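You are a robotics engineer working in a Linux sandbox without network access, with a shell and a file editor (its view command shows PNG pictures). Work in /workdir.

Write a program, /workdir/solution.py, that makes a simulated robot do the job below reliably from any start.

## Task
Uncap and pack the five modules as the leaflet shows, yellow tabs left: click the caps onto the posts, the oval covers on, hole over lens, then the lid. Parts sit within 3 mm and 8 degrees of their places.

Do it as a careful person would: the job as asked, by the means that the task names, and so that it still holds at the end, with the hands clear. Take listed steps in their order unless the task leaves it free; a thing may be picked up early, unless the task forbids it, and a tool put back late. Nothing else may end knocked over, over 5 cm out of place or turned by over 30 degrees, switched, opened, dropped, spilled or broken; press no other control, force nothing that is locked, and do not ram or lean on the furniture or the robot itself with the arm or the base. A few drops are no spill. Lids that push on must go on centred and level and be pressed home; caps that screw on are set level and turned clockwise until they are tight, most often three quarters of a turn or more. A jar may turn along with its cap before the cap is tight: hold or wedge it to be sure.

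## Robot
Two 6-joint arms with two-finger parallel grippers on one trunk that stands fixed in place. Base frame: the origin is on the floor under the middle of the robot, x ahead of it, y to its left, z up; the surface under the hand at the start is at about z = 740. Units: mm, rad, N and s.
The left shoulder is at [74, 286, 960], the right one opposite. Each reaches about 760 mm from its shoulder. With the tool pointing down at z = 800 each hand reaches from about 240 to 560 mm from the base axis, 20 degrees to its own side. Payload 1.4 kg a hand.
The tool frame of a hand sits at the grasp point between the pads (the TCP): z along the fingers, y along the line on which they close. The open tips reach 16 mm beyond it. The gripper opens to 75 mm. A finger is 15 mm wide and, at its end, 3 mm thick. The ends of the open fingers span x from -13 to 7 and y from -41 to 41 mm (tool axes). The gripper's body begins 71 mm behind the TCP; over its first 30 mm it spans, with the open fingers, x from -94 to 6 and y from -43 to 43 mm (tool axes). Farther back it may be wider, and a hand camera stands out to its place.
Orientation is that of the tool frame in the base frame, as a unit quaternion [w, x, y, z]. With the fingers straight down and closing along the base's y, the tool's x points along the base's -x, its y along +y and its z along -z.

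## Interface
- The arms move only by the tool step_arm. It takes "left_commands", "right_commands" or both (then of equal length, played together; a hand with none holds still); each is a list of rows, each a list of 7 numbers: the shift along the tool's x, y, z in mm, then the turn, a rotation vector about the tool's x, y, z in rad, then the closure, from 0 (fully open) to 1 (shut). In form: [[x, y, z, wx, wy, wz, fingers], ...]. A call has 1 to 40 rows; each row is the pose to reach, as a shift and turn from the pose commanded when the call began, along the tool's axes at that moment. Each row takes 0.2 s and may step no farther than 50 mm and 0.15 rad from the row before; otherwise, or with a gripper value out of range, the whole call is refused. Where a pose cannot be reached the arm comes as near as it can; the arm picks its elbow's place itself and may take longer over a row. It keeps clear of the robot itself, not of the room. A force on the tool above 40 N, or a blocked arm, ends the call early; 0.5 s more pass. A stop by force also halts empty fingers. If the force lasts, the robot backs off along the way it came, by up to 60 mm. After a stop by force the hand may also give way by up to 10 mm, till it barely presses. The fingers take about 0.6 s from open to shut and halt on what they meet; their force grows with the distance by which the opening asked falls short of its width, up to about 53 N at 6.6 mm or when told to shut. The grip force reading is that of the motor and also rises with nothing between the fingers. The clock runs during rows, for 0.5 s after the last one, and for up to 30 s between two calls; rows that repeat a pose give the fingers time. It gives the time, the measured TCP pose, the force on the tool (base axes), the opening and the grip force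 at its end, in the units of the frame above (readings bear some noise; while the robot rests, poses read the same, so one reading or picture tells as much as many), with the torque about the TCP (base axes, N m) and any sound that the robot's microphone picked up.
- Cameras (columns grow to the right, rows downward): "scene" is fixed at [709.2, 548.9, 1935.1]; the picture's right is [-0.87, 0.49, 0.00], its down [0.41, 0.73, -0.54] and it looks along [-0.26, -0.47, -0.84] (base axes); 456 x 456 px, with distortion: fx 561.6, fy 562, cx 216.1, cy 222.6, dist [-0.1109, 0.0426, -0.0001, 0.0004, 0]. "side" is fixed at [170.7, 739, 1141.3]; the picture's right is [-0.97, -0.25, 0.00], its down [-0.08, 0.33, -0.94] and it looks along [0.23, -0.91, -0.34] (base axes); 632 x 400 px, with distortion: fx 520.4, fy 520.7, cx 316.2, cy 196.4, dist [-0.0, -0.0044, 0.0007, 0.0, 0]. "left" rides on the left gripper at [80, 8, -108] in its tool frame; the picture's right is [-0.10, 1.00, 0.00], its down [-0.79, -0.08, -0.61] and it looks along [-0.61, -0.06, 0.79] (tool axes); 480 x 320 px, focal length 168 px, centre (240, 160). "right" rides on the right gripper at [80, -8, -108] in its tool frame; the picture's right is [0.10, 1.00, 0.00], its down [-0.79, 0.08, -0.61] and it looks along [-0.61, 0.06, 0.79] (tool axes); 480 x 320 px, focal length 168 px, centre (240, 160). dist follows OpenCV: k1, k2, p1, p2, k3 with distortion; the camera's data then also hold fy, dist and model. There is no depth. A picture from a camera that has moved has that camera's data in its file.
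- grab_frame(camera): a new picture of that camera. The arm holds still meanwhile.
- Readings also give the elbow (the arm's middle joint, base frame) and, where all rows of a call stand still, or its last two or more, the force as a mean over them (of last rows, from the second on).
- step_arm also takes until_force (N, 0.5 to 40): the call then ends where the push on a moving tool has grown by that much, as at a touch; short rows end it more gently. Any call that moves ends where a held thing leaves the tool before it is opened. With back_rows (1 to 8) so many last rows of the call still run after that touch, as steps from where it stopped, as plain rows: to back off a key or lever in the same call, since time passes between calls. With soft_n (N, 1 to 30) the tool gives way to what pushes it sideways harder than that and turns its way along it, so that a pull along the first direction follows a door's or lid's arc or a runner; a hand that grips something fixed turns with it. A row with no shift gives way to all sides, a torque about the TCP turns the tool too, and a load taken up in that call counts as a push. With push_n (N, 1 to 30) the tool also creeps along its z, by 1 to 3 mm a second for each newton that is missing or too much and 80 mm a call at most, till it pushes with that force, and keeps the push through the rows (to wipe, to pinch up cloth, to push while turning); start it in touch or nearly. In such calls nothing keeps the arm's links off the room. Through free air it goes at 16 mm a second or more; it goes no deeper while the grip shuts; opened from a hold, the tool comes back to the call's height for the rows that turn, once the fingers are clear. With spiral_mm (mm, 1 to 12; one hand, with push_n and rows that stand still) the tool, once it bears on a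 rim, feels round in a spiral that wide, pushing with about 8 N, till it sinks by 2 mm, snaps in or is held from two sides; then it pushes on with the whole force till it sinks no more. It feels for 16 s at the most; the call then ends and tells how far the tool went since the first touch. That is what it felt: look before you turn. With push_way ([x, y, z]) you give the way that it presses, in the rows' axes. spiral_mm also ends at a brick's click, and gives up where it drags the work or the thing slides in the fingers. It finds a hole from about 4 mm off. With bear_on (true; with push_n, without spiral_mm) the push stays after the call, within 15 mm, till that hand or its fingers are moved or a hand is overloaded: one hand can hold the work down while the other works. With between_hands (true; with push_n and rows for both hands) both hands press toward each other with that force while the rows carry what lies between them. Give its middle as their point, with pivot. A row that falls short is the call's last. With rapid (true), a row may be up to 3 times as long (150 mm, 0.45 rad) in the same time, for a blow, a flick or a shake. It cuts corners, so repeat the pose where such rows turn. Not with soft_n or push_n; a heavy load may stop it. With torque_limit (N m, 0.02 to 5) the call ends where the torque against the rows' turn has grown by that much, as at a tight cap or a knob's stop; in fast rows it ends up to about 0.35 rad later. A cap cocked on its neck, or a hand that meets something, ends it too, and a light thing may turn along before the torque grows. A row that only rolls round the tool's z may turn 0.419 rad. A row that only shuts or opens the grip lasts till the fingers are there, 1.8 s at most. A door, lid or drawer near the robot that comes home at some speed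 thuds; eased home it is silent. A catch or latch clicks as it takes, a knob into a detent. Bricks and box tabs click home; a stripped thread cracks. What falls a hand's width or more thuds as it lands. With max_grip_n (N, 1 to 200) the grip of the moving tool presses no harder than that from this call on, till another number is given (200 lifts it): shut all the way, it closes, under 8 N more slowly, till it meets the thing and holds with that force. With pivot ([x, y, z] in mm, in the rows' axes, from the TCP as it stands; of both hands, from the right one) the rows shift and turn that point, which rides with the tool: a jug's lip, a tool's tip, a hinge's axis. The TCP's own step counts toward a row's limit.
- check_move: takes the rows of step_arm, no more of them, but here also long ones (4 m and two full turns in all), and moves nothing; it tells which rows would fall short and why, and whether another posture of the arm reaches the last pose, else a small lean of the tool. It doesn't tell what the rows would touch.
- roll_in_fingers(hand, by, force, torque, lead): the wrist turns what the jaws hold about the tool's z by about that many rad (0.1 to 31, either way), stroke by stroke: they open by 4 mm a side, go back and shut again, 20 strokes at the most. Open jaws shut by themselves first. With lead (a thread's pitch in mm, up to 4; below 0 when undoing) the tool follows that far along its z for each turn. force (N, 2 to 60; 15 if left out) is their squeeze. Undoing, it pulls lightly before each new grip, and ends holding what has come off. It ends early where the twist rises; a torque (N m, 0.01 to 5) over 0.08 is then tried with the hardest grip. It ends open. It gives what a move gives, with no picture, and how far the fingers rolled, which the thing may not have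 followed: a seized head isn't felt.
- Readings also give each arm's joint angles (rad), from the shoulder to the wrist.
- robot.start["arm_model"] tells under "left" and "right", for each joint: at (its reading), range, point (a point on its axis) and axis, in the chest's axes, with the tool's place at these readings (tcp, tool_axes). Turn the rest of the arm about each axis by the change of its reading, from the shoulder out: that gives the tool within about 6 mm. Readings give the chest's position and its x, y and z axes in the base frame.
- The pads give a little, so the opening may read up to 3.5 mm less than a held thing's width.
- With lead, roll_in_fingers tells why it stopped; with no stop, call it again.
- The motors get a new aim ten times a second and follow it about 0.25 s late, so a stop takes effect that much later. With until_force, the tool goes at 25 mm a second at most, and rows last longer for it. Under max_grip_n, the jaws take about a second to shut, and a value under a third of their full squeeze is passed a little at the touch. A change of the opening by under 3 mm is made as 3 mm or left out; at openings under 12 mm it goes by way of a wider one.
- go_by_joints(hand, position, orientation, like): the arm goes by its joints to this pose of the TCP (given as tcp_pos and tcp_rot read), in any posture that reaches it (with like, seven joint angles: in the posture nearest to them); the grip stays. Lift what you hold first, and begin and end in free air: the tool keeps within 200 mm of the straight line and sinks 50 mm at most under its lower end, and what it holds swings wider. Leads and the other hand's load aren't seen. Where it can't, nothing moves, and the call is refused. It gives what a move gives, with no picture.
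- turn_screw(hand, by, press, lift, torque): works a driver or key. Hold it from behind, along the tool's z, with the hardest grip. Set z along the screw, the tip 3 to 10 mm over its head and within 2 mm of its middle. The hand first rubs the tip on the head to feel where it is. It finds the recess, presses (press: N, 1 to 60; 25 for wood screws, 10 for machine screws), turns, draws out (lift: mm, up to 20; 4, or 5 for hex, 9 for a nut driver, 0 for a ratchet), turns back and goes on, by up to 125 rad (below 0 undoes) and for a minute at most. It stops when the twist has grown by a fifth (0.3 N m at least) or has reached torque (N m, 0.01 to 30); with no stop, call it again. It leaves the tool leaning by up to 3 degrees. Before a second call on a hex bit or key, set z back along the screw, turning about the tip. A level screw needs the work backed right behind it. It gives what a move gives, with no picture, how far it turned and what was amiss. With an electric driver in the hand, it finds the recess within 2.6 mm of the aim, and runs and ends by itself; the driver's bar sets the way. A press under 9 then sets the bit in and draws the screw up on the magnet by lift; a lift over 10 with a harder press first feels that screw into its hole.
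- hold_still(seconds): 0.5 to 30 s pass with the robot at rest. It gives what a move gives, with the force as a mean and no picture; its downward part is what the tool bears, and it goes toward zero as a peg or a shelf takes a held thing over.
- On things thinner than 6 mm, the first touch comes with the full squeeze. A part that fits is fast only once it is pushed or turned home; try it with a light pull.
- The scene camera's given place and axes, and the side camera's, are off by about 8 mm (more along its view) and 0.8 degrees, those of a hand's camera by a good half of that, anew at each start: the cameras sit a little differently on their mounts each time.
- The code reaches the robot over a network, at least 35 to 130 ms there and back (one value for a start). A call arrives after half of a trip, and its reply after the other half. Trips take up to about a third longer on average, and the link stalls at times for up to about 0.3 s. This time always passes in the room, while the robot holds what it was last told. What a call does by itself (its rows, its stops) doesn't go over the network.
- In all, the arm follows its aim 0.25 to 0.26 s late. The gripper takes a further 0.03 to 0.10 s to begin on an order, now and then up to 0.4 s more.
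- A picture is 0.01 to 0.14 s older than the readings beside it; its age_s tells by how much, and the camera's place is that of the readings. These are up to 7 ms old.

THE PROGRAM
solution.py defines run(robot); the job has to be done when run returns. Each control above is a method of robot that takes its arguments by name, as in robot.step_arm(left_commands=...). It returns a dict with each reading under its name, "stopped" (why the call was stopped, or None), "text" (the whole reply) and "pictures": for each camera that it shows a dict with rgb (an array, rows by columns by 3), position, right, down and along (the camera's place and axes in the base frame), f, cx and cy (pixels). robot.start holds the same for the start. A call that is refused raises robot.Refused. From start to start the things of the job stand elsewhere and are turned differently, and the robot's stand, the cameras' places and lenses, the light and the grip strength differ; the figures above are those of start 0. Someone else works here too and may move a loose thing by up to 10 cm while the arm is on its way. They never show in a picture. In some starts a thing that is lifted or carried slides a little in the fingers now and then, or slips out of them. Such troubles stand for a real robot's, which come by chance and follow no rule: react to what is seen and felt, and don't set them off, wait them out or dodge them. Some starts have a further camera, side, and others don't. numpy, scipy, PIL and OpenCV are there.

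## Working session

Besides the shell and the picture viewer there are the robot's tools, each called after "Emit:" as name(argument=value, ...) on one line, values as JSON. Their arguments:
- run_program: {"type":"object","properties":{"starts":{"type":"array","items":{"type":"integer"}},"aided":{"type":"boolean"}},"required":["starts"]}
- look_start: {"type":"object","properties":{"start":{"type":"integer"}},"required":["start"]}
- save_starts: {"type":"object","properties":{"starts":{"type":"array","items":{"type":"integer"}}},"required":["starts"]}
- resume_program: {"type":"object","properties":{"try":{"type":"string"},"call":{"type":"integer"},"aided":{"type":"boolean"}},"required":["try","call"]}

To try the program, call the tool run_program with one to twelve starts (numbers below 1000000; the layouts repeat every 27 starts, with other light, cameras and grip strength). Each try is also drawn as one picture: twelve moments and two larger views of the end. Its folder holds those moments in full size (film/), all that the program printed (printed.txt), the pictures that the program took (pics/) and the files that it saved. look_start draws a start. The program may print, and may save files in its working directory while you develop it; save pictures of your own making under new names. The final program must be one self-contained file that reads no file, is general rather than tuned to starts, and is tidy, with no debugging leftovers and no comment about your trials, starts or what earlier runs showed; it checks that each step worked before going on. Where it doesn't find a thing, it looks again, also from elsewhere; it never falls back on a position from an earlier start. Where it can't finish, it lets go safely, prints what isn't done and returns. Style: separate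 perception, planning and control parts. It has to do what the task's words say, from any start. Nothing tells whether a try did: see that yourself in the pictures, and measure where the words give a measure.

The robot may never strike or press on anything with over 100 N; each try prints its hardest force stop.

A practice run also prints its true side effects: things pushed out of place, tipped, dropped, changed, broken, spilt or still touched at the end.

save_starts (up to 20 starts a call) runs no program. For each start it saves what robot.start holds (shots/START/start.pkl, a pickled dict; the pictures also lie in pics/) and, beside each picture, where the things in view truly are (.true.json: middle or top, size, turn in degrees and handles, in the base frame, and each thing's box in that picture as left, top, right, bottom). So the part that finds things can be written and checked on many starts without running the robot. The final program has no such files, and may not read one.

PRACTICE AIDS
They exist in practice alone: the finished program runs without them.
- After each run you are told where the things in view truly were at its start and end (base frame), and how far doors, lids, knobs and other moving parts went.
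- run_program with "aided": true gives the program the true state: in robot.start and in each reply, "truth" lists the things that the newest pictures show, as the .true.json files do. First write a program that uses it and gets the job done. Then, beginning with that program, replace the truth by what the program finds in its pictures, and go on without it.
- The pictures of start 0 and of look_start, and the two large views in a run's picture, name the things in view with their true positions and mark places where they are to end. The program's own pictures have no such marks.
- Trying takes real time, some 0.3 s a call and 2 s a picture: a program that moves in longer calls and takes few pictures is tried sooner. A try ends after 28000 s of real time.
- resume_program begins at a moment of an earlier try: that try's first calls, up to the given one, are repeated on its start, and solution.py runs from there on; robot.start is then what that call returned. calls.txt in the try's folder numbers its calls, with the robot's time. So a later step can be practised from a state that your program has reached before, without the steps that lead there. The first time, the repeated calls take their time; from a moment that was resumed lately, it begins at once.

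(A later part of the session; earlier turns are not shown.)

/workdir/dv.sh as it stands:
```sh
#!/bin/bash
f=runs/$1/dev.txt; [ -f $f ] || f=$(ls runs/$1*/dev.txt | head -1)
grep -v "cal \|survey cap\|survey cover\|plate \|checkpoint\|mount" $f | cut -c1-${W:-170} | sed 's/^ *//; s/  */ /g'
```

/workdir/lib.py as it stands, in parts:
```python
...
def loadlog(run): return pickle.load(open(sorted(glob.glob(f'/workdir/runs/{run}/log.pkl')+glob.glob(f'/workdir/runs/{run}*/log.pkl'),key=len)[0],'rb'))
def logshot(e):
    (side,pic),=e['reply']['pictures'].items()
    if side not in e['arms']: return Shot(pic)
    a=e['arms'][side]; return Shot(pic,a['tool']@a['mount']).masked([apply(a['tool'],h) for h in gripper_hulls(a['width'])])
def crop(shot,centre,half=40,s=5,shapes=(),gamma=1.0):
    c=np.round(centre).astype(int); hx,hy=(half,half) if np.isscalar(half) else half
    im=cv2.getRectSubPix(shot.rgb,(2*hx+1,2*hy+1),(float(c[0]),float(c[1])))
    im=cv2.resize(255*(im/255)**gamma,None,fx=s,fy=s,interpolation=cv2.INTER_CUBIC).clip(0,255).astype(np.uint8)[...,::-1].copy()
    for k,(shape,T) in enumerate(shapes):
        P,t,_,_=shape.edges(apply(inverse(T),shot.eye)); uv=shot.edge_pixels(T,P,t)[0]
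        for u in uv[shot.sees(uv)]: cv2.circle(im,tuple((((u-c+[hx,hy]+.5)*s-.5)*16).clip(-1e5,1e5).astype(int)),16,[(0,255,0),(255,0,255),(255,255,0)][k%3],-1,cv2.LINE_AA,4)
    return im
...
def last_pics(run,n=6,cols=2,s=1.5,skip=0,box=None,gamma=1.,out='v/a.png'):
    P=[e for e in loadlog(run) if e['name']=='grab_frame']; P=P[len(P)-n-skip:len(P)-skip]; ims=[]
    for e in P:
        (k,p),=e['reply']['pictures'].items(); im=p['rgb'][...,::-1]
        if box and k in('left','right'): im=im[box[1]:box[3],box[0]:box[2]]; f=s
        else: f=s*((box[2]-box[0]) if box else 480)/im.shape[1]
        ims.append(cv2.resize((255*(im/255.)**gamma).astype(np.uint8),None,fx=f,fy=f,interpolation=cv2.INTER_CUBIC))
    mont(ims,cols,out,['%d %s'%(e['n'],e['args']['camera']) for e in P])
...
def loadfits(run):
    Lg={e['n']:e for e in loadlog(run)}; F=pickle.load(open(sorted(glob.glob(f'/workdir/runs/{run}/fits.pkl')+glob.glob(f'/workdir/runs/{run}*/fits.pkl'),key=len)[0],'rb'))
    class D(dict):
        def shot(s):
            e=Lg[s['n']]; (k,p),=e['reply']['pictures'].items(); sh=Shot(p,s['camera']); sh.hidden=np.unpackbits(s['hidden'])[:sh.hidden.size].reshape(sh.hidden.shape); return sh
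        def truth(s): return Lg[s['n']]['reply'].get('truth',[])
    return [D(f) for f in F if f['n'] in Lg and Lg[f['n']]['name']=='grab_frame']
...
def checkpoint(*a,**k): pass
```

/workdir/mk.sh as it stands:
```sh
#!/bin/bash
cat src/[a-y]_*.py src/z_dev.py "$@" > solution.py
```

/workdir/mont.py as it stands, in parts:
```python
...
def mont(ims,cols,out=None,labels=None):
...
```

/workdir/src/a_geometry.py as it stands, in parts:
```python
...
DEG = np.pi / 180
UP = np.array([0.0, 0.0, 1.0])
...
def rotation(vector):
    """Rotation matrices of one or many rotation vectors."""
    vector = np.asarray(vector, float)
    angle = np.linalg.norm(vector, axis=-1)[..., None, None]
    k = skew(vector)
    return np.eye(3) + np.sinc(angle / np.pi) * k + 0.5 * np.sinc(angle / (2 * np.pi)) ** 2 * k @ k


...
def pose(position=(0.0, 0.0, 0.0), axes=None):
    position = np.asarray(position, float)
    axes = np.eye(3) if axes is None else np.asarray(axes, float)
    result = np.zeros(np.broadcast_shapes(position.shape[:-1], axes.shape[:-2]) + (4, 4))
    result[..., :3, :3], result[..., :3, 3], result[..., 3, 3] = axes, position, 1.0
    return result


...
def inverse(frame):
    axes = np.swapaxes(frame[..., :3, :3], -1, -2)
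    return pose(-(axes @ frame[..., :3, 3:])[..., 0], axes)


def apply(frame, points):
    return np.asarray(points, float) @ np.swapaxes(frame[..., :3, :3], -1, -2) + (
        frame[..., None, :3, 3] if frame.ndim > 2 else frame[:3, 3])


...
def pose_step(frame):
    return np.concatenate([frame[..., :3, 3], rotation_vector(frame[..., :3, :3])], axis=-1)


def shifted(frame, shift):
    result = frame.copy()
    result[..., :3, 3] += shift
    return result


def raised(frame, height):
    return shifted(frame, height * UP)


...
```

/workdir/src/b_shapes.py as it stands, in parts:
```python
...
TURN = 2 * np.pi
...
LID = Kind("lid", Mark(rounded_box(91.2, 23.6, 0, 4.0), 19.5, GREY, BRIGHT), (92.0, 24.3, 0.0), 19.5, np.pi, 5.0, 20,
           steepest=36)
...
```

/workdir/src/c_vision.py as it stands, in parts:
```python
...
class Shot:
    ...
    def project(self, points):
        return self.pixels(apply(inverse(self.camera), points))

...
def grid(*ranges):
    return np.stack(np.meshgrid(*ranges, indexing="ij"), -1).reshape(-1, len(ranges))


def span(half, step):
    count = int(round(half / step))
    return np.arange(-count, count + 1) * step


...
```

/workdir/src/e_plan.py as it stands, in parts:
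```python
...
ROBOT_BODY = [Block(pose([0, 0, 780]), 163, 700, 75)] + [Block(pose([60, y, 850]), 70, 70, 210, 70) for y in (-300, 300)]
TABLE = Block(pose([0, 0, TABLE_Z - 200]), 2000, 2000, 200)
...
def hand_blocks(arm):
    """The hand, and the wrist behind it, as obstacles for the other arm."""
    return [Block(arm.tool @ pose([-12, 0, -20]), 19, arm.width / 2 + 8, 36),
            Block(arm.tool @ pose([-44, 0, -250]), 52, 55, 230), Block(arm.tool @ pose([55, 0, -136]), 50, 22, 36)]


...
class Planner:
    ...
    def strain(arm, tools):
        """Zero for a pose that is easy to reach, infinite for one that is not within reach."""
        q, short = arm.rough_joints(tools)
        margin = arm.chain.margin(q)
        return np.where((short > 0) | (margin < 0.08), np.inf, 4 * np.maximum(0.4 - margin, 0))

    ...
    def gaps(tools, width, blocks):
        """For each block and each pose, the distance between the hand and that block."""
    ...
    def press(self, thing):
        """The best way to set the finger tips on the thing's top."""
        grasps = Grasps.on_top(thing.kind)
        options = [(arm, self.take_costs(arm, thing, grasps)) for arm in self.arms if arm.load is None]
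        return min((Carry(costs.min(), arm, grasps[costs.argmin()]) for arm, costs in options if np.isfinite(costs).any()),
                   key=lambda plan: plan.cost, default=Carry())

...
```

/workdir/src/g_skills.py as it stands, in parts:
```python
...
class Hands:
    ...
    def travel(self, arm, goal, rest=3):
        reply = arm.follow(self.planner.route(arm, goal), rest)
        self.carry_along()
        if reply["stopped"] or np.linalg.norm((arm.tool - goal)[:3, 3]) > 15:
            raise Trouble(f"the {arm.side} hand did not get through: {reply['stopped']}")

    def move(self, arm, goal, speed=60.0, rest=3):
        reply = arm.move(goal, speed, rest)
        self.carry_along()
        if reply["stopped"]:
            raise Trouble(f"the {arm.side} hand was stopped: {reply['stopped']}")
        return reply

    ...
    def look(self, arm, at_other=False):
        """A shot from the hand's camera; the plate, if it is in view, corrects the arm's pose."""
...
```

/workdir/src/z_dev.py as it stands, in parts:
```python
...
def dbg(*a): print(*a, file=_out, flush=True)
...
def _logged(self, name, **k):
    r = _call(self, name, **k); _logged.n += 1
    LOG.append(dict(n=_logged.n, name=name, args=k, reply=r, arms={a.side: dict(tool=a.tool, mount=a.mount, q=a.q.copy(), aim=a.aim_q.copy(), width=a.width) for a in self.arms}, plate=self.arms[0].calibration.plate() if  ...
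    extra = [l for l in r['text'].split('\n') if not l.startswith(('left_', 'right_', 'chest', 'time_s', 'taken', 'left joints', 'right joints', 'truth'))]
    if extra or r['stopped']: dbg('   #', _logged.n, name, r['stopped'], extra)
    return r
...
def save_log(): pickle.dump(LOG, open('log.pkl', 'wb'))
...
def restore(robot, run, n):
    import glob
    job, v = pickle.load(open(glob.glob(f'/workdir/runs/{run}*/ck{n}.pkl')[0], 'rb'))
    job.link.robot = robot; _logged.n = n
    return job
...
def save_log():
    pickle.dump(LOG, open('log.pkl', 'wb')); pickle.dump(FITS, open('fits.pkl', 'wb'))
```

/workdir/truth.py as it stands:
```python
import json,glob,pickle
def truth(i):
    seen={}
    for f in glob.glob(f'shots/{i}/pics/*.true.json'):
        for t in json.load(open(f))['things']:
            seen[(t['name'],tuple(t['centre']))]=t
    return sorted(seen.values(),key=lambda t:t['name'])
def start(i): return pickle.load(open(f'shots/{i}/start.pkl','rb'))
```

View /workdir/v/a.png

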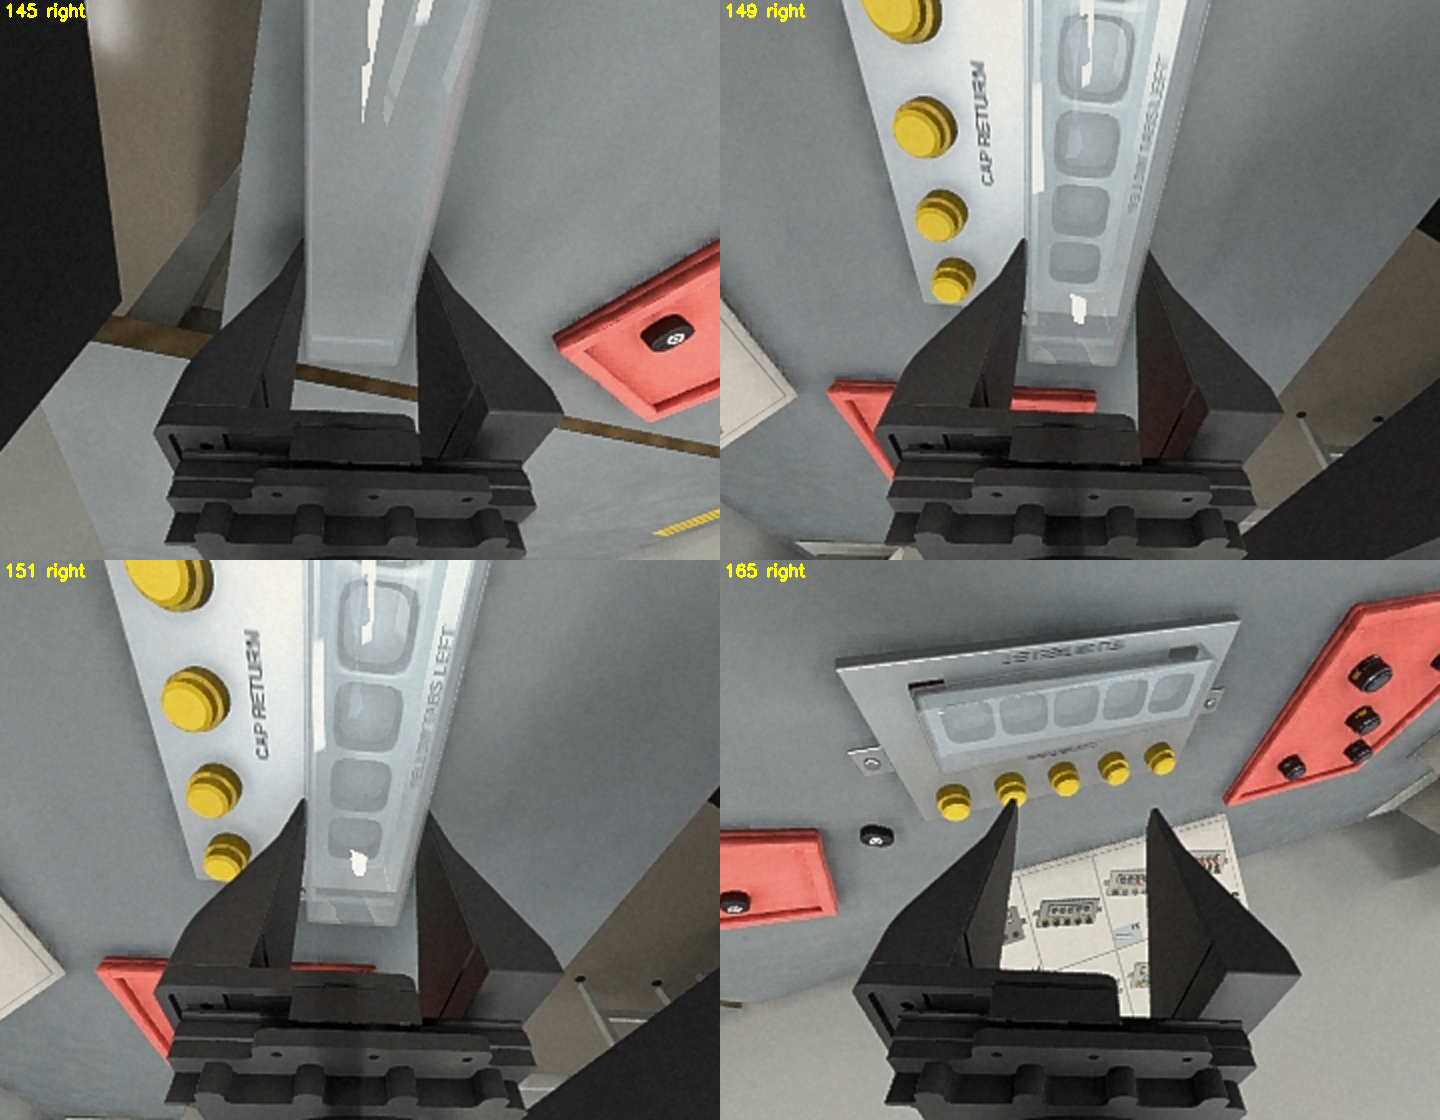

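```bash
cd /workdir; ls runs/036_start2/film runs/017*/pics | head -60 | tr '\n' ' '; python -c "
from lib import *
from PIL import Image
im=cv2.imread('runs/036_start2/film.png'); print(im.shape)
L=loadlog('036_start2'); e=[e for e in L if e['n']==165][0]; sh=logshot(e)
a=crop(sh,sh.project(np.array([395,-20,760.])),(100,50),7,gamma=1.3)
h,w=im.shape[:2]
b=im[int(h*.55):]
b=cv2.resize(b,None,fx=a.shape[1]/b.shape[1],fy=a.shape[1]/b.shape[1])
cv2.imwrite('v/a.png',np.vstack([a,b[:,:a.shape[1]]]))
"
```

```text
runs/017_start24/pics: 184_left.json 184_left.png 187_left.json 187_left.png 188_right.json 188_right.png 192_left.json 192_left.png 196_left.json 196_left.png 201_left.json 201_left.png 207_left.json 207_left.png 212_left.json 212_left.png 217_left.json 217_left.png 223_right.json 223_right.png 227_right.json 227_right.png 231_right.json 231_right.png 237_right.json 237_right.png 243_right.json 243_right.png 247_right.json 247_right.png 249_scene.json 249_scene.png 253_right.json 253_right.png 257_right.json 257_right.png 262_right.json 262_right.png 266_right.json 266_right.png 272_right.json 272_right.png 277_right.json 277_right.png 282_right.json 282_right.png 286_right.json 286_right.png 292_right.json 292_right.png  runs/036_start2/film: 00_0s.png 01_24s.png 02_41s.png 03_69s.png 04_98s.png 05_120s.png 06_137s.png (1000, 1280, 3)
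```

View /workdir/v/a.png

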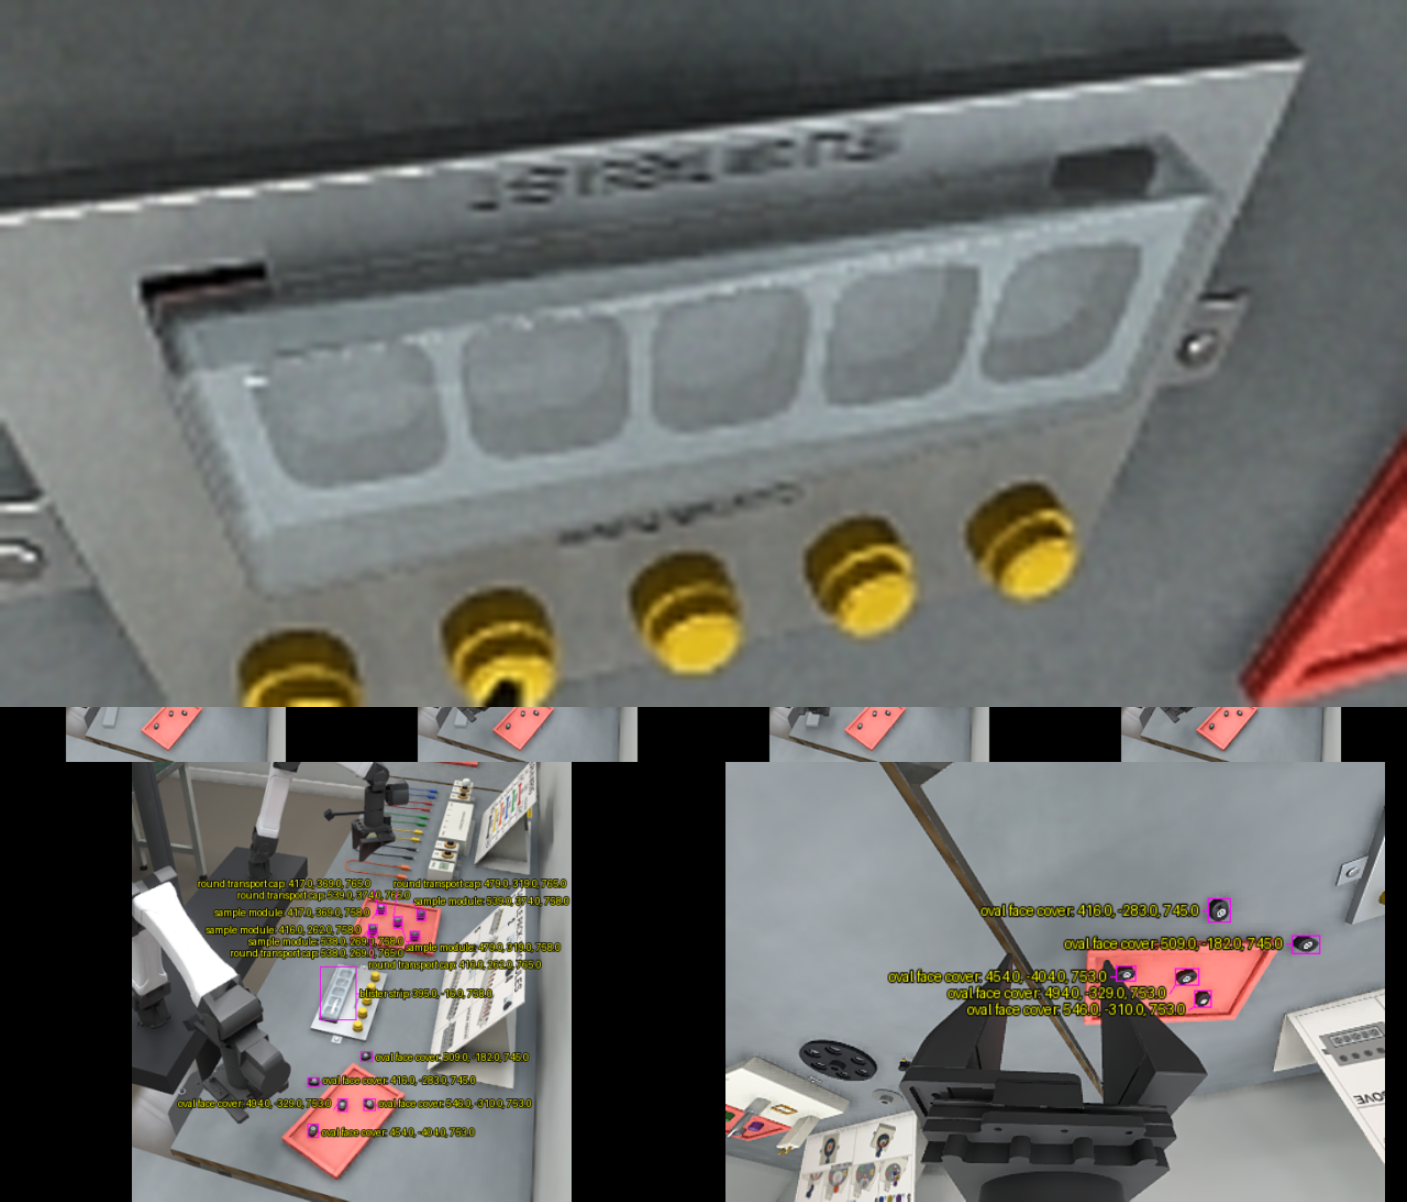

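```bash
cd /workdir; grep -l "blister lid" -r shots runs --include=*.json | head -20; python -c "
from lib import *
import glob
for f in sorted(glob.glob('runs/*/log.pkl')):
    try: L=pickle.load(open(f,'rb'))
    except Exception as ex: continue
    c=[(e.get('n'),e['name'],e['args'].get('camera'),t) for e in L for t in e['reply'].get('truth',[]) if t['name']=='blister lid']
    if c: print(f,len(c),c[0])
"; python -c "
from lib import *
L=loadlog('017'); ims=[]
for e in L:
    if e['name']=='grab_frame' and e['n'] in (223,227,231,237,243,247,253,257,262,266,272,277):
        (k,p),=e['reply']['pictures'].items(); ims.append(p['rgb'][...,::-1].copy())
mont(ims,3,'v/a.png',[str(n) for n in (223,227,231,237,243,247,253,257,262,266,272,277)])"
```

```text
Traceback (most recent call last):
  File "<string>", line 7, in <module>
    c=[(e.get('n'),e['name'],e['args'].get('camera'),t) for e in L for t in e['reply'].get('truth',[]) if t['name']=='blister lid']
                                                                            ~^^^^^^^^^
TypeError: tuple indices must be integers or slices, not str
```

View /workdir/v/a.png

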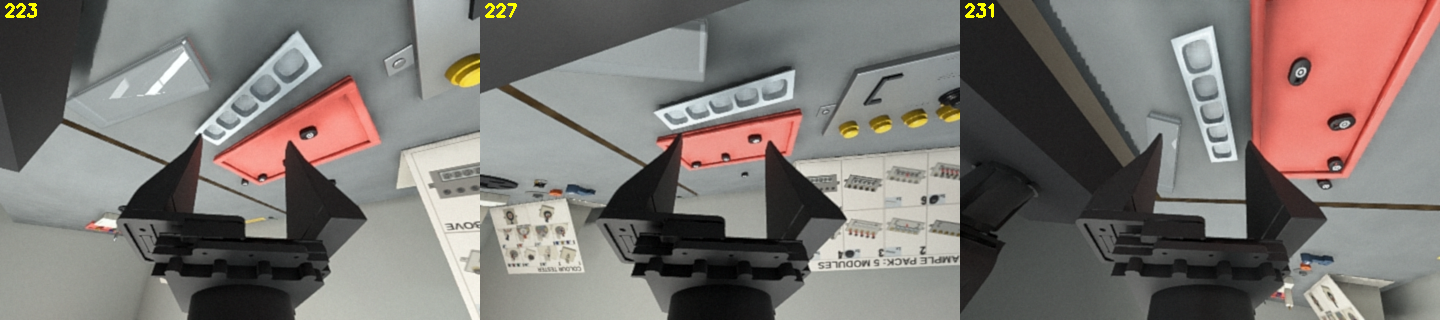

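```bash
cd /workdir; python -c "
from lib import *
import glob
for f in sorted(glob.glob('runs/*/log.pkl')):
    try:
        L=pickle.load(open(f,'rb'))
        c=[(e.get('n'),e['name'],e['args'].get('camera'),t) for e in L for t in e['reply'].get('truth',[]) if t['name']=='blister lid']
    except Exception as ex: continue
    if c: print(f,len(c),c[0], [x[0] for x in c if x[1]=='grab_frame'])
"; cat src/c_vision.py | sed -n 1,215p
```

```text
runs/022_start24/log.pkl 16 (96, 'grab_frame', 'left', {'name': 'blister lid', 'centre': [205.0, -382.0, 750.0], 'size': [184.0, 49.0, 20.0], 'yaw': 67.0, 'tilt': 0, 'foot_top_z': [740.0, 759.0]}) [96, 98, 105, 108]
runs/026_start24/log.pkl 14 (95, 'grab_frame', 'left', {'name': 'blister lid', 'centre': [205.0, -382.0, 750.0], 'size': [184.0, 49.0, 20.0], 'yaw': 67.0, 'tilt': 0, 'foot_top_z': [740.0, 759.0]}) [95, 97, 99, 103, 106]
runs/027_start24/log.pkl 31 (95, 'grab_frame', 'left', {'name': 'blister lid', 'centre': [205.0, -382.0, 750.0], 'size': [184.0, 49.0, 20.0], 'yaw': 67.0, 'tilt': 0, 'foot_top_z': [740.0, 759.0]}) [95, 97, 99, 106, 109, 209, 211, 213, 220]
runs/029_start24/log.pkl 31 (95, 'grab_frame', 'left', {'name': 'blister lid', 'centre': [205.0, -382.0, 750.0], 'size': [184.0, 49.0, 20.0], 'yaw': 67.0, 'tilt': 0, 'foot_top_z': [740.0, 759.0]}) [95, 97, 99, 106, 109, 214, 216, 218, 223, 286]


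# ======================================================================================
# Perception: pictures, and fitting shapes to them
# ======================================================================================

GAMMA = 2.2


def shade(light):
    """The picture's value for an amount of light."""
    return 255 * np.maximum(light, 0) ** (1 / GAMMA)


def sample(image, uv):
    """The image's values at any array of pixel positions."""
    flat = np.asarray(uv, np.float32).reshape(-1, 2)
    padded = np.zeros((-(-len(flat) // 1024) * 1024, 2), np.float32)
    padded[:len(flat)] = flat
    if not len(flat):
        return np.zeros(np.shape(uv)[:-1] + image.shape[2:], image.dtype)
    values = cv2.remap(image, padded.reshape(-1, 1024, 2), None, cv2.INTER_CUBIC, borderMode=cv2.BORDER_REPLICATE)
    return values.reshape((-1,) + image.shape[2:])[:len(flat)].reshape(np.shape(uv)[:-1] + image.shape[2:])


def picture_pose(picture):
    return pose(picture["position"], nearest_rotation(np.transpose([picture[k] for k in ("right", "down", "along")])))


class Shot:
    """A picture without distortion, the pose of its camera, and the pixels that are hidden."""

    def __init__(self, picture, camera=None):
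        self.camera = picture_pose(picture) if camera is None else camera
        self.focal = np.array([picture["f"], picture.get("fy", picture["f"])])
        self.centre = np.array([picture["cx"], picture["cy"]]) - 0.5
        rgb = np.ascontiguousarray(picture["rgb"], np.uint8)
        if "dist" in picture:
            matrix = np.array([[self.focal[0], 0, self.centre[0]], [0, self.focal[1], self.centre[1]], [0, 0, 1]])
            rgb = cv2.undistort(rgb, matrix, np.array(picture["dist"], float))
        self.rgb = rgb.astype(np.float32)
        light = (self.rgb / 255) ** GAMMA
        self.channels = [light.mean(2), light[..., 2].copy(), light.max(2), light[..., 0] - light[..., 1],
                         light[..., 1] - light[..., 2] + 0.005]
        self.hidden = np.zeros(rgb.shape[:2], np.uint8)
        self.blurred = {}

    def smooth(self, channel, blur):
        if (channel, blur) not in self.blurred:
            self.blurred[channel, blur] = cv2.GaussianBlur(np.log(shade(self.channels[channel]) + 15), (0, 0), blur)
        return self.blurred[channel, blur]

    @property
    def eye(self):
        return self.camera[:3, 3]

    def pixels(self, local):
        return local[..., :2] / np.maximum(local[..., 2:], 0.1) * self.focal + self.centre

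    def project(self, points):
        return self.pixels(apply(inverse(self.camera), points))

    def on_plane(self, uv, height):
        local = (np.asarray(uv, float) - self.centre) / self.focal
        rays = np.concatenate([local, np.ones(local.shape[:-1] + (1,))], -1) @ self.camera[:3, :3].T
        return self.eye + rays * (height - self.eye[2]) / np.minimum(rays[..., 2:], -1e-3)

    def masked(self, hulls, margin=2):
        """The same shot with these convex bodies hidden as well."""
        shot = Shot.__new__(Shot)
        shot.__dict__.update(self.__dict__)
        mask = np.zeros_like(self.hidden)
        for hull in hulls:
            local = apply(inverse(self.camera), hull)
            if local[:, 2].max() > 5:
                uv = np.round(np.clip(self.pixels(local), -4000, 4000)).astype(np.int32)
                cv2.fillConvexPoly(mask, cv2.convexHull(uv), 1)
        if margin:
            mask = cv2.dilate(mask, cv2.getStructuringElement(cv2.MORPH_ELLIPSE, (2 * margin + 1,) * 2))
        shot.hidden = self.hidden | mask
        return shot

    def sees(self, uv):
        ij = np.round(uv).astype(int)
        size = np.array(self.hidden.shape[::-1])
        inside = ((ij >= 3) & (ij < size - 3)).all(-1)
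        ij = np.clip(ij, 0, size - 1)
        return inside & (self.hidden[ij[..., 1], ij[..., 0]] == 0)

    def share_seen(self, shape, frame):
        points = shape.edges(apply(inverse(frame), self.eye))[0]
        return self.sees(self.project(apply(frame, points))).sum() / max(len(points), 1)

    def edge_pixels(self, frame, points, tangents):
        """Where edges of a thing at this pose (or these poses) lie, and their outward normals."""
        relative = inverse(self.camera) @ frame
        local = apply(relative, points)
        normal = np.cross(local, tangents @ np.swapaxes(relative[..., :3, :3], -1, -2))[..., :2]
        return self.pixels(local), normal / (np.linalg.norm(normal, axis=-1, keepdims=True) + 1e-9), local


def find_edges(image, uv, normals, reach, polarity):
    """The offset and the height of the clearest step in brightness along each normal."""
    offsets = np.arange(-reach - 1, reach + 1.01, 0.5)
    lines = uv[:, None] + offsets[:, None] * normals[:, None]
    sideways = (normals[:, ::-1] * [1, -1])[:, None]
    profile = sample(image, np.stack([lines - sideways, lines, lines + sideways])).mean(0)
    slope, offsets = profile[:, 2:] - profile[:, :-2], offsets[1:-1]
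    slope = np.where(polarity[:, None] == EITHER, np.abs(slope), slope * polarity[:, None])
    height = np.abs(shade(profile[:, 2:]) - shade(profile[:, :-2])) * (slope > 0)
    peak = np.zeros(slope.shape, bool)
    peak[:, 1:-1] = (slope[:, 1:-1] >= slope[:, :-2]) & (slope[:, 1:-1] > slope[:, 2:])
    merit = np.where(peak, height, 0) * np.exp(-0.5 * (offsets / reach) ** 2)
    k, rows = merit.argmax(1).clip(1, len(offsets) - 2), np.arange(len(uv))
    before, best, after = slope[rows, k - 1], slope[rows, k], slope[rows, k + 1]
    found = merit.max(1) > 0
    offset = offsets[k] + 0.25 * (before - after) / np.minimum(before - 2 * best + after, -1e-12)
    return np.where(found, offset, 0), np.where(found, height[rows, k], 0)


def contrast(shot, shape, frames, blur=1.2, limit=0.4):
    """For each pose, how well the shape's edges lie on steps in brightness."""
    eye = apply(inverse(frames[len(frames) // 2]), shot.eye)
    points, tangents, channel, polarity = shape.edges(eye)
    uv, normals, _ = shot.edge_pixels(frames, points, tangents)
    steps = np.zeros(uv.shape[:2], np.float32)
    for k in np.unique(channel):
        image = shot.smooth(k, blur)
        here, stride = uv[:, channel == k], normals[:, channel == k] * 1.3 * blur
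        steps[:, channel == k] = sample(image, here + stride) - sample(image, here - stride)
    steps = np.clip(np.where(polarity == EITHER, np.abs(steps), steps * polarity), -limit, limit)
    seen = shot.sees(uv)
    return (steps * seen).sum(1) / np.maximum(seen.sum(1), 0.5 * len(points) + 1)


def best_pose(shot, shape, frames, **options):
    return frames[contrast(shot, shape, frames, **options).argmax()]


def search_near(shots, shape, frame, reach, turns=(0.0,), step=1.0, **options):
    """The best contrast of a shape that is shifted and turned on its floor, and its pose there."""
    shifts, found = pose(grid(span(reach, step), span(reach, step), [0])), []
    for turn in turns:
        frames = frame @ shifts @ flat_pose(0, 0, 0, turn)
        scores = np.mean([contrast(shot, shape, frames, **options) for shot in shots], axis=0)
        found.append((scores.max(), frames[scores.argmax()]))
    return max(found, key=lambda pair: pair[0])


def grid(*ranges):
    return np.stack(np.meshgrid(*ranges, indexing="ij"), -1).reshape(-1, len(ranges))


def span(half, step):
    count = int(round(half / step))
    return np.arange(-count, count + 1) * step


class Fit:
    """A shape's pose as found in a shot; information is about a step in the thing's own frame."""

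    def __init__(self, frame, information, matched, visible):
        self.pose, self.information, self.matched = frame, information, matched
        self.share = matched / max(visible, 1)


def fit_shape(shot, shape, start, spread, expected=None, reaches=(4, 2.5, 1.5), faintest=5.0):
    """Move a shape from the start pose onto the picture's edges.

    spread holds the standard deviations, or the covariance, of a step from the expected pose, in
    the thing's frame. A slight bloom of all bright areas over the dark ones is allowed for.
    """
    expected = start if expected is None else expected
    prior = np.diag(1 / np.square(spread)) if np.ndim(spread) == 1 else np.linalg.inv(spread)
    frame = start
    for reach in reaches:
        points, tangents, channel, polarity = shape.edges(apply(inverse(frame), shot.eye))
        uv, normals, _ = shot.edge_pixels(frame, points, tangents)
        seen = shot.sees(uv)
        offset, height = np.zeros(len(uv)), np.zeros(len(uv))
        for k in np.unique(channel[seen]):
            pick = seen & (channel == k)
            offset[pick], height[pick] = find_edges(shot.channels[k], uv[pick], normals[pick], reach, polarity[pick])
        target = uv + offset[:, None] * normals
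        clear = (height > faintest) * np.minimum(1, height / (3 * faintest))
        for scale in np.array([0.6, 0.4, 0.3, 0.3]) * reach:
            relative = inverse(shot.camera) @ frame
            local = apply(relative, points)
            error = ((shot.pixels(local) - target) * normals).sum(1)
            depth = np.maximum(local[:, 2:], 5.0)
            across = normals * shot.focal / depth
            pull = np.column_stack([across, -(across * local[:, :2] / depth).sum(1)]) @ relative[:3, :3]
            jacobian = np.hstack([pull, np.cross(points, pull)])
            weight = clear / (1 + (error / scale) ** 2) ** 2 / 0.4 ** 2
            bloom = weight * polarity / np.sqrt(weight @ polarity ** 2 + 0.15 ** -2)
            weighted = jacobian.T * weight - np.outer(jacobian.T @ bloom, bloom)
            information = weighted @ jacobian
            gradient = weighted @ error + prior @ pose_step(inverse(expected) @ frame)
            frame = frame @ step_pose(-np.linalg.solve(information + prior, gradient))
    return Fit(frame, information, int(((clear > 0) & (np.abs(error) < 0.7)).sum()), int(seen.sum()))


def find_mount(picture, tool):
    """The hand camera's true pose in the tool frame, from the outline of the open fingers."""
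    nominal = inverse(tool) @ picture_pose(picture)
    shot = Shot(picture, np.eye(4))
    expected = inverse(nominal)
    fingers = Fingers(75.0)
    start = best_pose(shot, fingers, pose(grid(span(10, 2), span(10, 2), span(20, 4))) @ expected, blur=1.5)
    fit = fit_shape(shot, fingers, start, [6, 6, 6, 0.006, 0.006, 0.006], expected, (4, 3, 2, 1.5))
    return inverse(fit.pose), fit.share


def blobs(mask, smallest):
    count, _, stats, centres = cv2.connectedComponentsWithStats(mask.astype(np.uint8))
```

```bash
cd /workdir; cat > e23.py <<'E'
import traceback
def run(robot):
    job = restore(robot, '036_start2/', 155) if False else None
    import glob
    job, v = pickle.load(open('/workdir/runs/036_start2/ck155.pkl', 'rb')); job.link.robot = robot; _logged.n = 155
    try:
        R, L, P = job.right, job.left, job.planner
        job.move(R, raised(R.tool, 60))
        rng = np.random.default_rng(1)
        # lid with its inside toward +y
        b, t, s = grid(span(40 * DEG, 10 * DEG), np.arange(60, 100, 10) * DEG, np.arange(0, TURN, 15 * DEG)).T
        axes = rotation(np.outer(b, UP)) @ rotation(np.outer(t, [1, 0, 0])) @ rotation(np.outer(s, UP))
        frames = pose(np.tile([370, -20, 880.], (len(b), 1)), axes)
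        c = P.strain(R, frames @ inverse(R.load_pose)) + 3 * np.abs(frames[:, 2, 0]) + np.abs(t - 75 * DEG) + np.abs(b) * .3
        F = frames[c.argmin()]; dbg(F, c.min())
        job.travel(R, F @ inverse(R.load_pose))
        lid = R.load
        blocks = job.scene.blocks([]) + hand_blocks(R) + ROBOT_BODY + [TABLE]
        L.closure = 0.
        for target, eye in (([80, 0, 0], [70, 0, -60]), ([-80, 0, 0], [-70, 0, -60]), ([0, 0, 0], [0, 0, -75]), ([0, 20, 5], [0, -30, -55]), ([0, -20, 5], [0, 30, -55]),
                            ([85, 0, 5], [40, 0, -50]), ([0, 24, 8], [0, 90, 0]), ([0, -24, 8], [0, -90, 0]), ([92, 0, 8], [150, 0, 5]), ([-92, 0, 8], [-150, 0, 5])):
            target, eye = apply(lid.pose, target), apply(lid.pose, eye)
            d = (target - eye) / np.linalg.norm(target - eye)
            A = Rotation.random(60000, random_state=1).as_matrix()
            cam = A @ L.mount[:3, :3]
            loc = np.einsum('nij,i->nj', cam, d)
            ok = (loc[:, 2] > 0.72) & (loc[:, 1] < -0.2) & (loc[:, 1] > -0.55)
            tools = pose(eye - A[ok] @ L.mount[:3, 3], A[ok])
            c = P.strain(L, tools) + (1 - loc[ok, 2]) * 3 + np.linalg.norm(pose_step(inverse(L.tool) @ tools)[:, 3:], axis=1) * .3
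            g = P.gaps(tools, 75., blocks).min(0)
            c[g < 12] = np.inf
            dbg(ok.sum(), np.isfinite(c).sum())
            if np.isfinite(c).any():
                try:
                    T = tools[c.argmin()]
                    job.travel(L, shifted(T, [0, 90, 30])); job.move(L, T, 80)
                    job.look(L, True)
                    job.move(L, shifted(T, [0, 90, 30]), 100, 0)
                except Trouble as t: dbg(t)
        checkpoint(job)
    except Exception:
        dbg(traceback.format_exc()); print('EXC', traceback.format_exc()[-300:])
    finally:
        save_log()
E
./mk.sh e23.py
```

```text
(no output)
```

Emit:
resume_program(try="036_start2", call=155, aided=true)

```text
start 2: the program ran to its end; ended at 415 s after 29 calls; force stops 0; side effects: strip lid is still touched; picture: runs/037_start2/film.png
truly, at the start (base frame, mm): blister strip middle [353.0, -274.0, 746.0], turned -90.0 degrees; sample module middle [539.0, 374.0, 758.0], turned -53.0 degrees; sample module middle [538.0, 269.0, 758.0], turned -148.0 degrees; sample module middle [479.0, 319.0, 758.0], turned 22.0 degrees; sample module middle [417.0, 369.0, 758.0], turned -108.0 degrees; sample module middle [416.0, 262.0, 758.0], turned 72.0 degrees; round transport cap middle [539.0, 374.0, 765.0], turned -53.0 degrees; oval face cover middle [509.0, -182.0, 745.0], turned -47.0 degrees; round transport cap middle [538.0, 269.0, 765.0], turned -148.0 degrees; oval face cover middle [494.0, -329.0, 753.0], turned 4.0 degrees; round transport cap middle [479.0, 319.0, 765.0], turned 22.0 degrees; oval face cover middle [546.0, -310.0, 753.0], turned 71.0 degrees; round transport cap middle [417.0, 369.0, 765.0], turned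 -108.0 degrees; oval face cover middle [454.0, -404.0, 753.0], turned 170.0 degrees; round transport cap middle [416.0, 262.0, 765.0], turned 72.0 degrees; oval face cover middle [352.0, -340.0, 747.0], turned 53.0 degrees
truly, at the end (base frame, mm): blister strip middle [395.0, -20.0, 756.0], turned -90.0 degrees; sample module middle [539.0, 374.0, 758.0], turned -53.0 degrees; sample module middle [538.0, 269.0, 758.0], turned -148.0 degrees; sample module middle [479.0, 319.0, 758.0], turned 22.0 degrees; sample module middle [417.0, 369.0, 758.0], turned -108.0 degrees; sample module middle [416.0, 262.0, 758.0], turned 72.0 degrees; round transport cap middle [539.0, 374.0, 765.0], turned -53.0 degrees; oval face cover middle [509.0, -182.0, 745.0], turned -47.0 degrees; round transport cap middle [538.0, 269.0, 765.0], turned -148.0 degrees; oval face cover middle [494.0, -329.0, 753.0], turned 4.0 degrees; round transport cap middle [479.0, 319.0, 765.0], turned 22.0 degrees; oval face cover middle [546.0, -310.0, 753.0], turned 71.0 degrees; round transport cap middle [417.0, 369.0, 765.0], turned -108.0 degrees; oval face cover middle [454.0, -404.0, 753.0], turned 170.0 degrees; round transport cap middle [416.0, 262.0, 765.0], turned 72.0 degrees; oval face cover middle [416.0, -283.0, 745.0], turned 99.0 degrees
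```

```bash
cd /workdir; ./dv.sh 037 | tail -14 | tr '\n' ';'; python -c "
from lib import *
last_pics('037',6,2,1.7,box=(20,0,460,240))"
```

```text
[ 0. 0. 0. 1. ]] 0.12736797493208074;2192 49;2301 51;2237 5;the left hand did not get through: None;2136 2;2278 0;2236 42;2187 0;2181 108;the left hand did not get through: None;2283 293;the left hand did not get through: None;2241 0;
```

View /workdir/v/a.png

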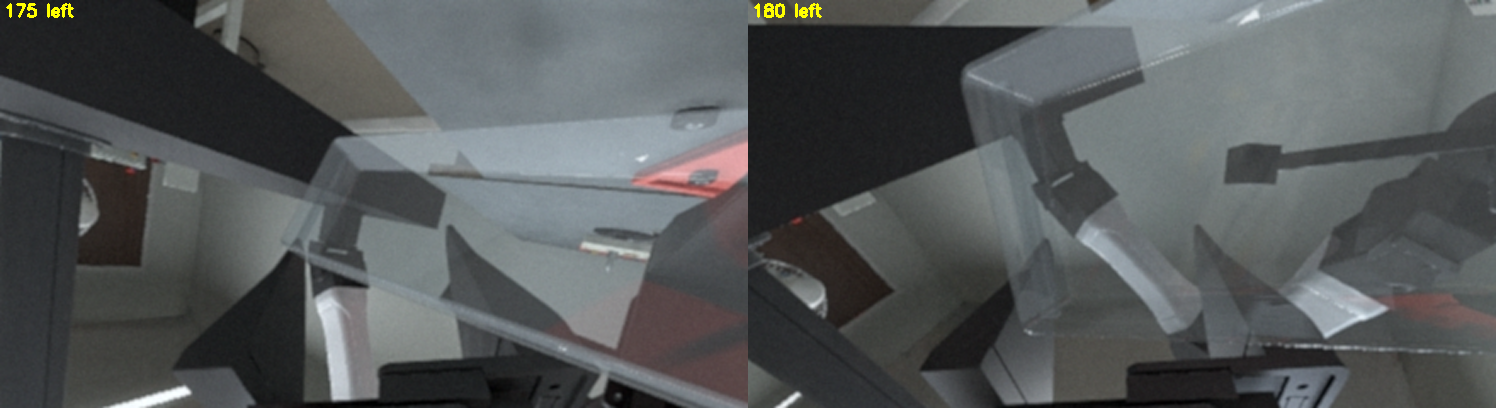

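```bash
cd /workdir; python -c "
from lib import *
L={e['n']:e for e in loadlog('037')}
ims=[]
for n,box in ((180,(130,10,290,110)),(180,(150,130,310,230)),(175,(170,70,330,170)),(175,(300,150,460,250))):
    im=L[n]['reply']['pictures']['left']['rgb'][box[1]:box[3],box[0]:box[2],::-1].astype(float)
    im=((im-20)/(170-20)).clip(0,1)*255
    ims.append(cv2.resize(im.astype(np.uint8),None,fx=4.5,fy=4.5,interpolation=cv2.INTER_CUBIC))
mont(ims,2,'v/a.png')"
```

```text
(no output)
```

View /workdir/v/a.png

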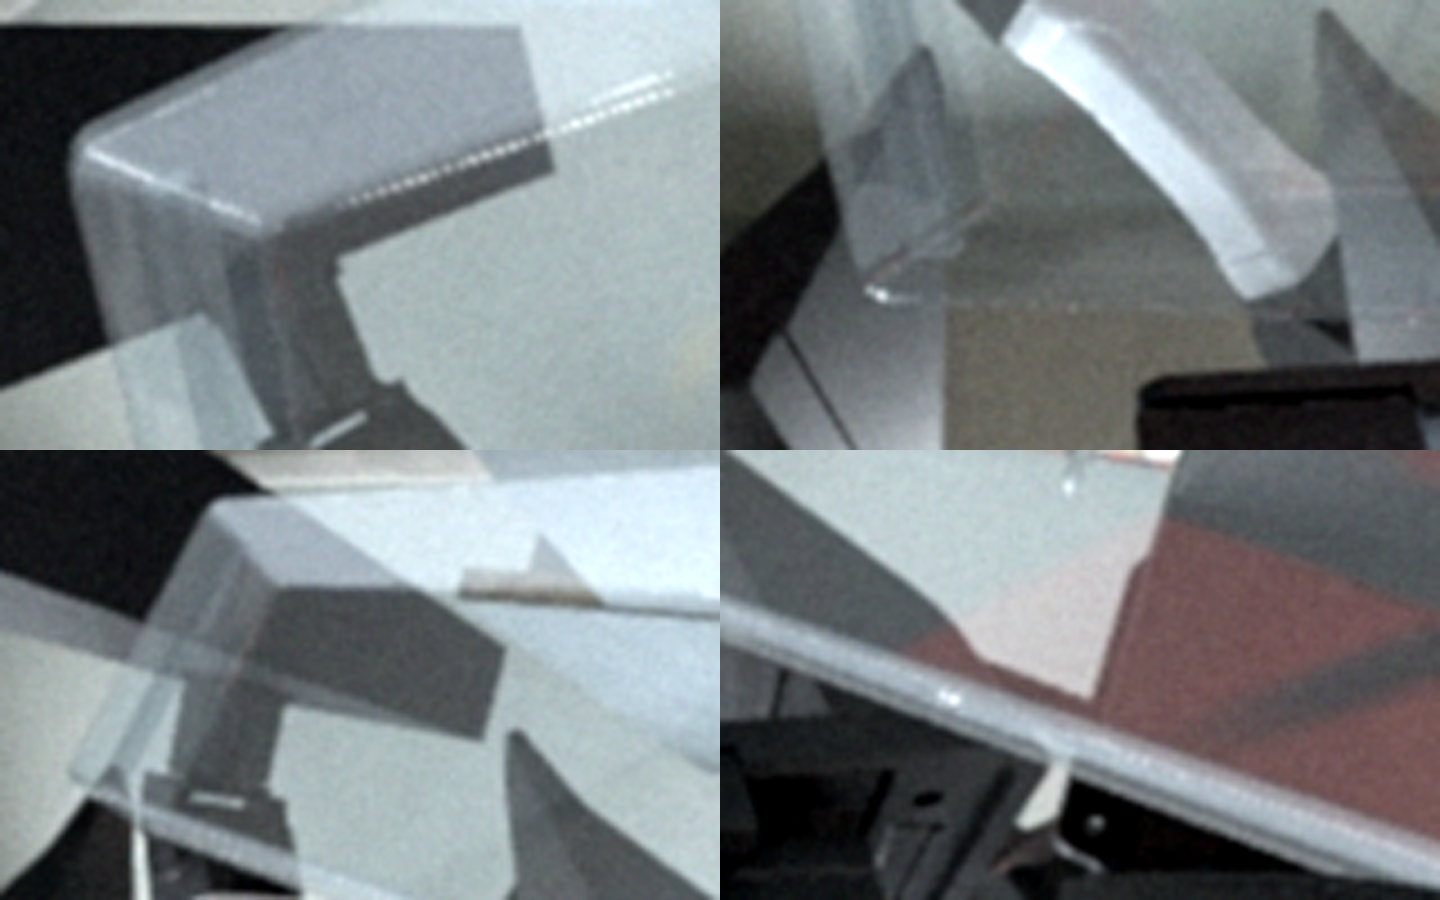

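```bash
cd /workdir
python -c "
from lib import *
F=[f for r in ('036_start24','036_start2') for f in loadfits(r) if len(f['shape'].corners)==len(LID.shape.corners) and f['by']=='refine']
print([(f['n'],round(f['share'],2),f['matched']) for f in F])
F=[f for f in F if f['n'] in (91,93,95,122,126,134,138,145,130)][:9]
ims=[]
for f in F:
    sh=f.shot(); ims.append(crop(sh,(240,110),(120,110),2,[(f['shape'],f['pose'])],1.))
mont(ims,3,'v/a.png',['%d %.2f %d'%(f['n'],f['share'],f['matched']) for f in F])
"
```

```text
[(91, 0.9, 63), (93, 0.84, 56), (95, 0.5, 31), (122, 0.9, 72), (124, 0.82, 60), (126, 0.89, 62), (134, 0.46, 36), (107, 0.26, 27), (134, 0.99, 78), (136, 0.95, 86), (138, 1.0, 91), (145, 0.92, 59), (149, 0.94, 61), (151, 0.94, 61), (165, 0.78, 91)]
```

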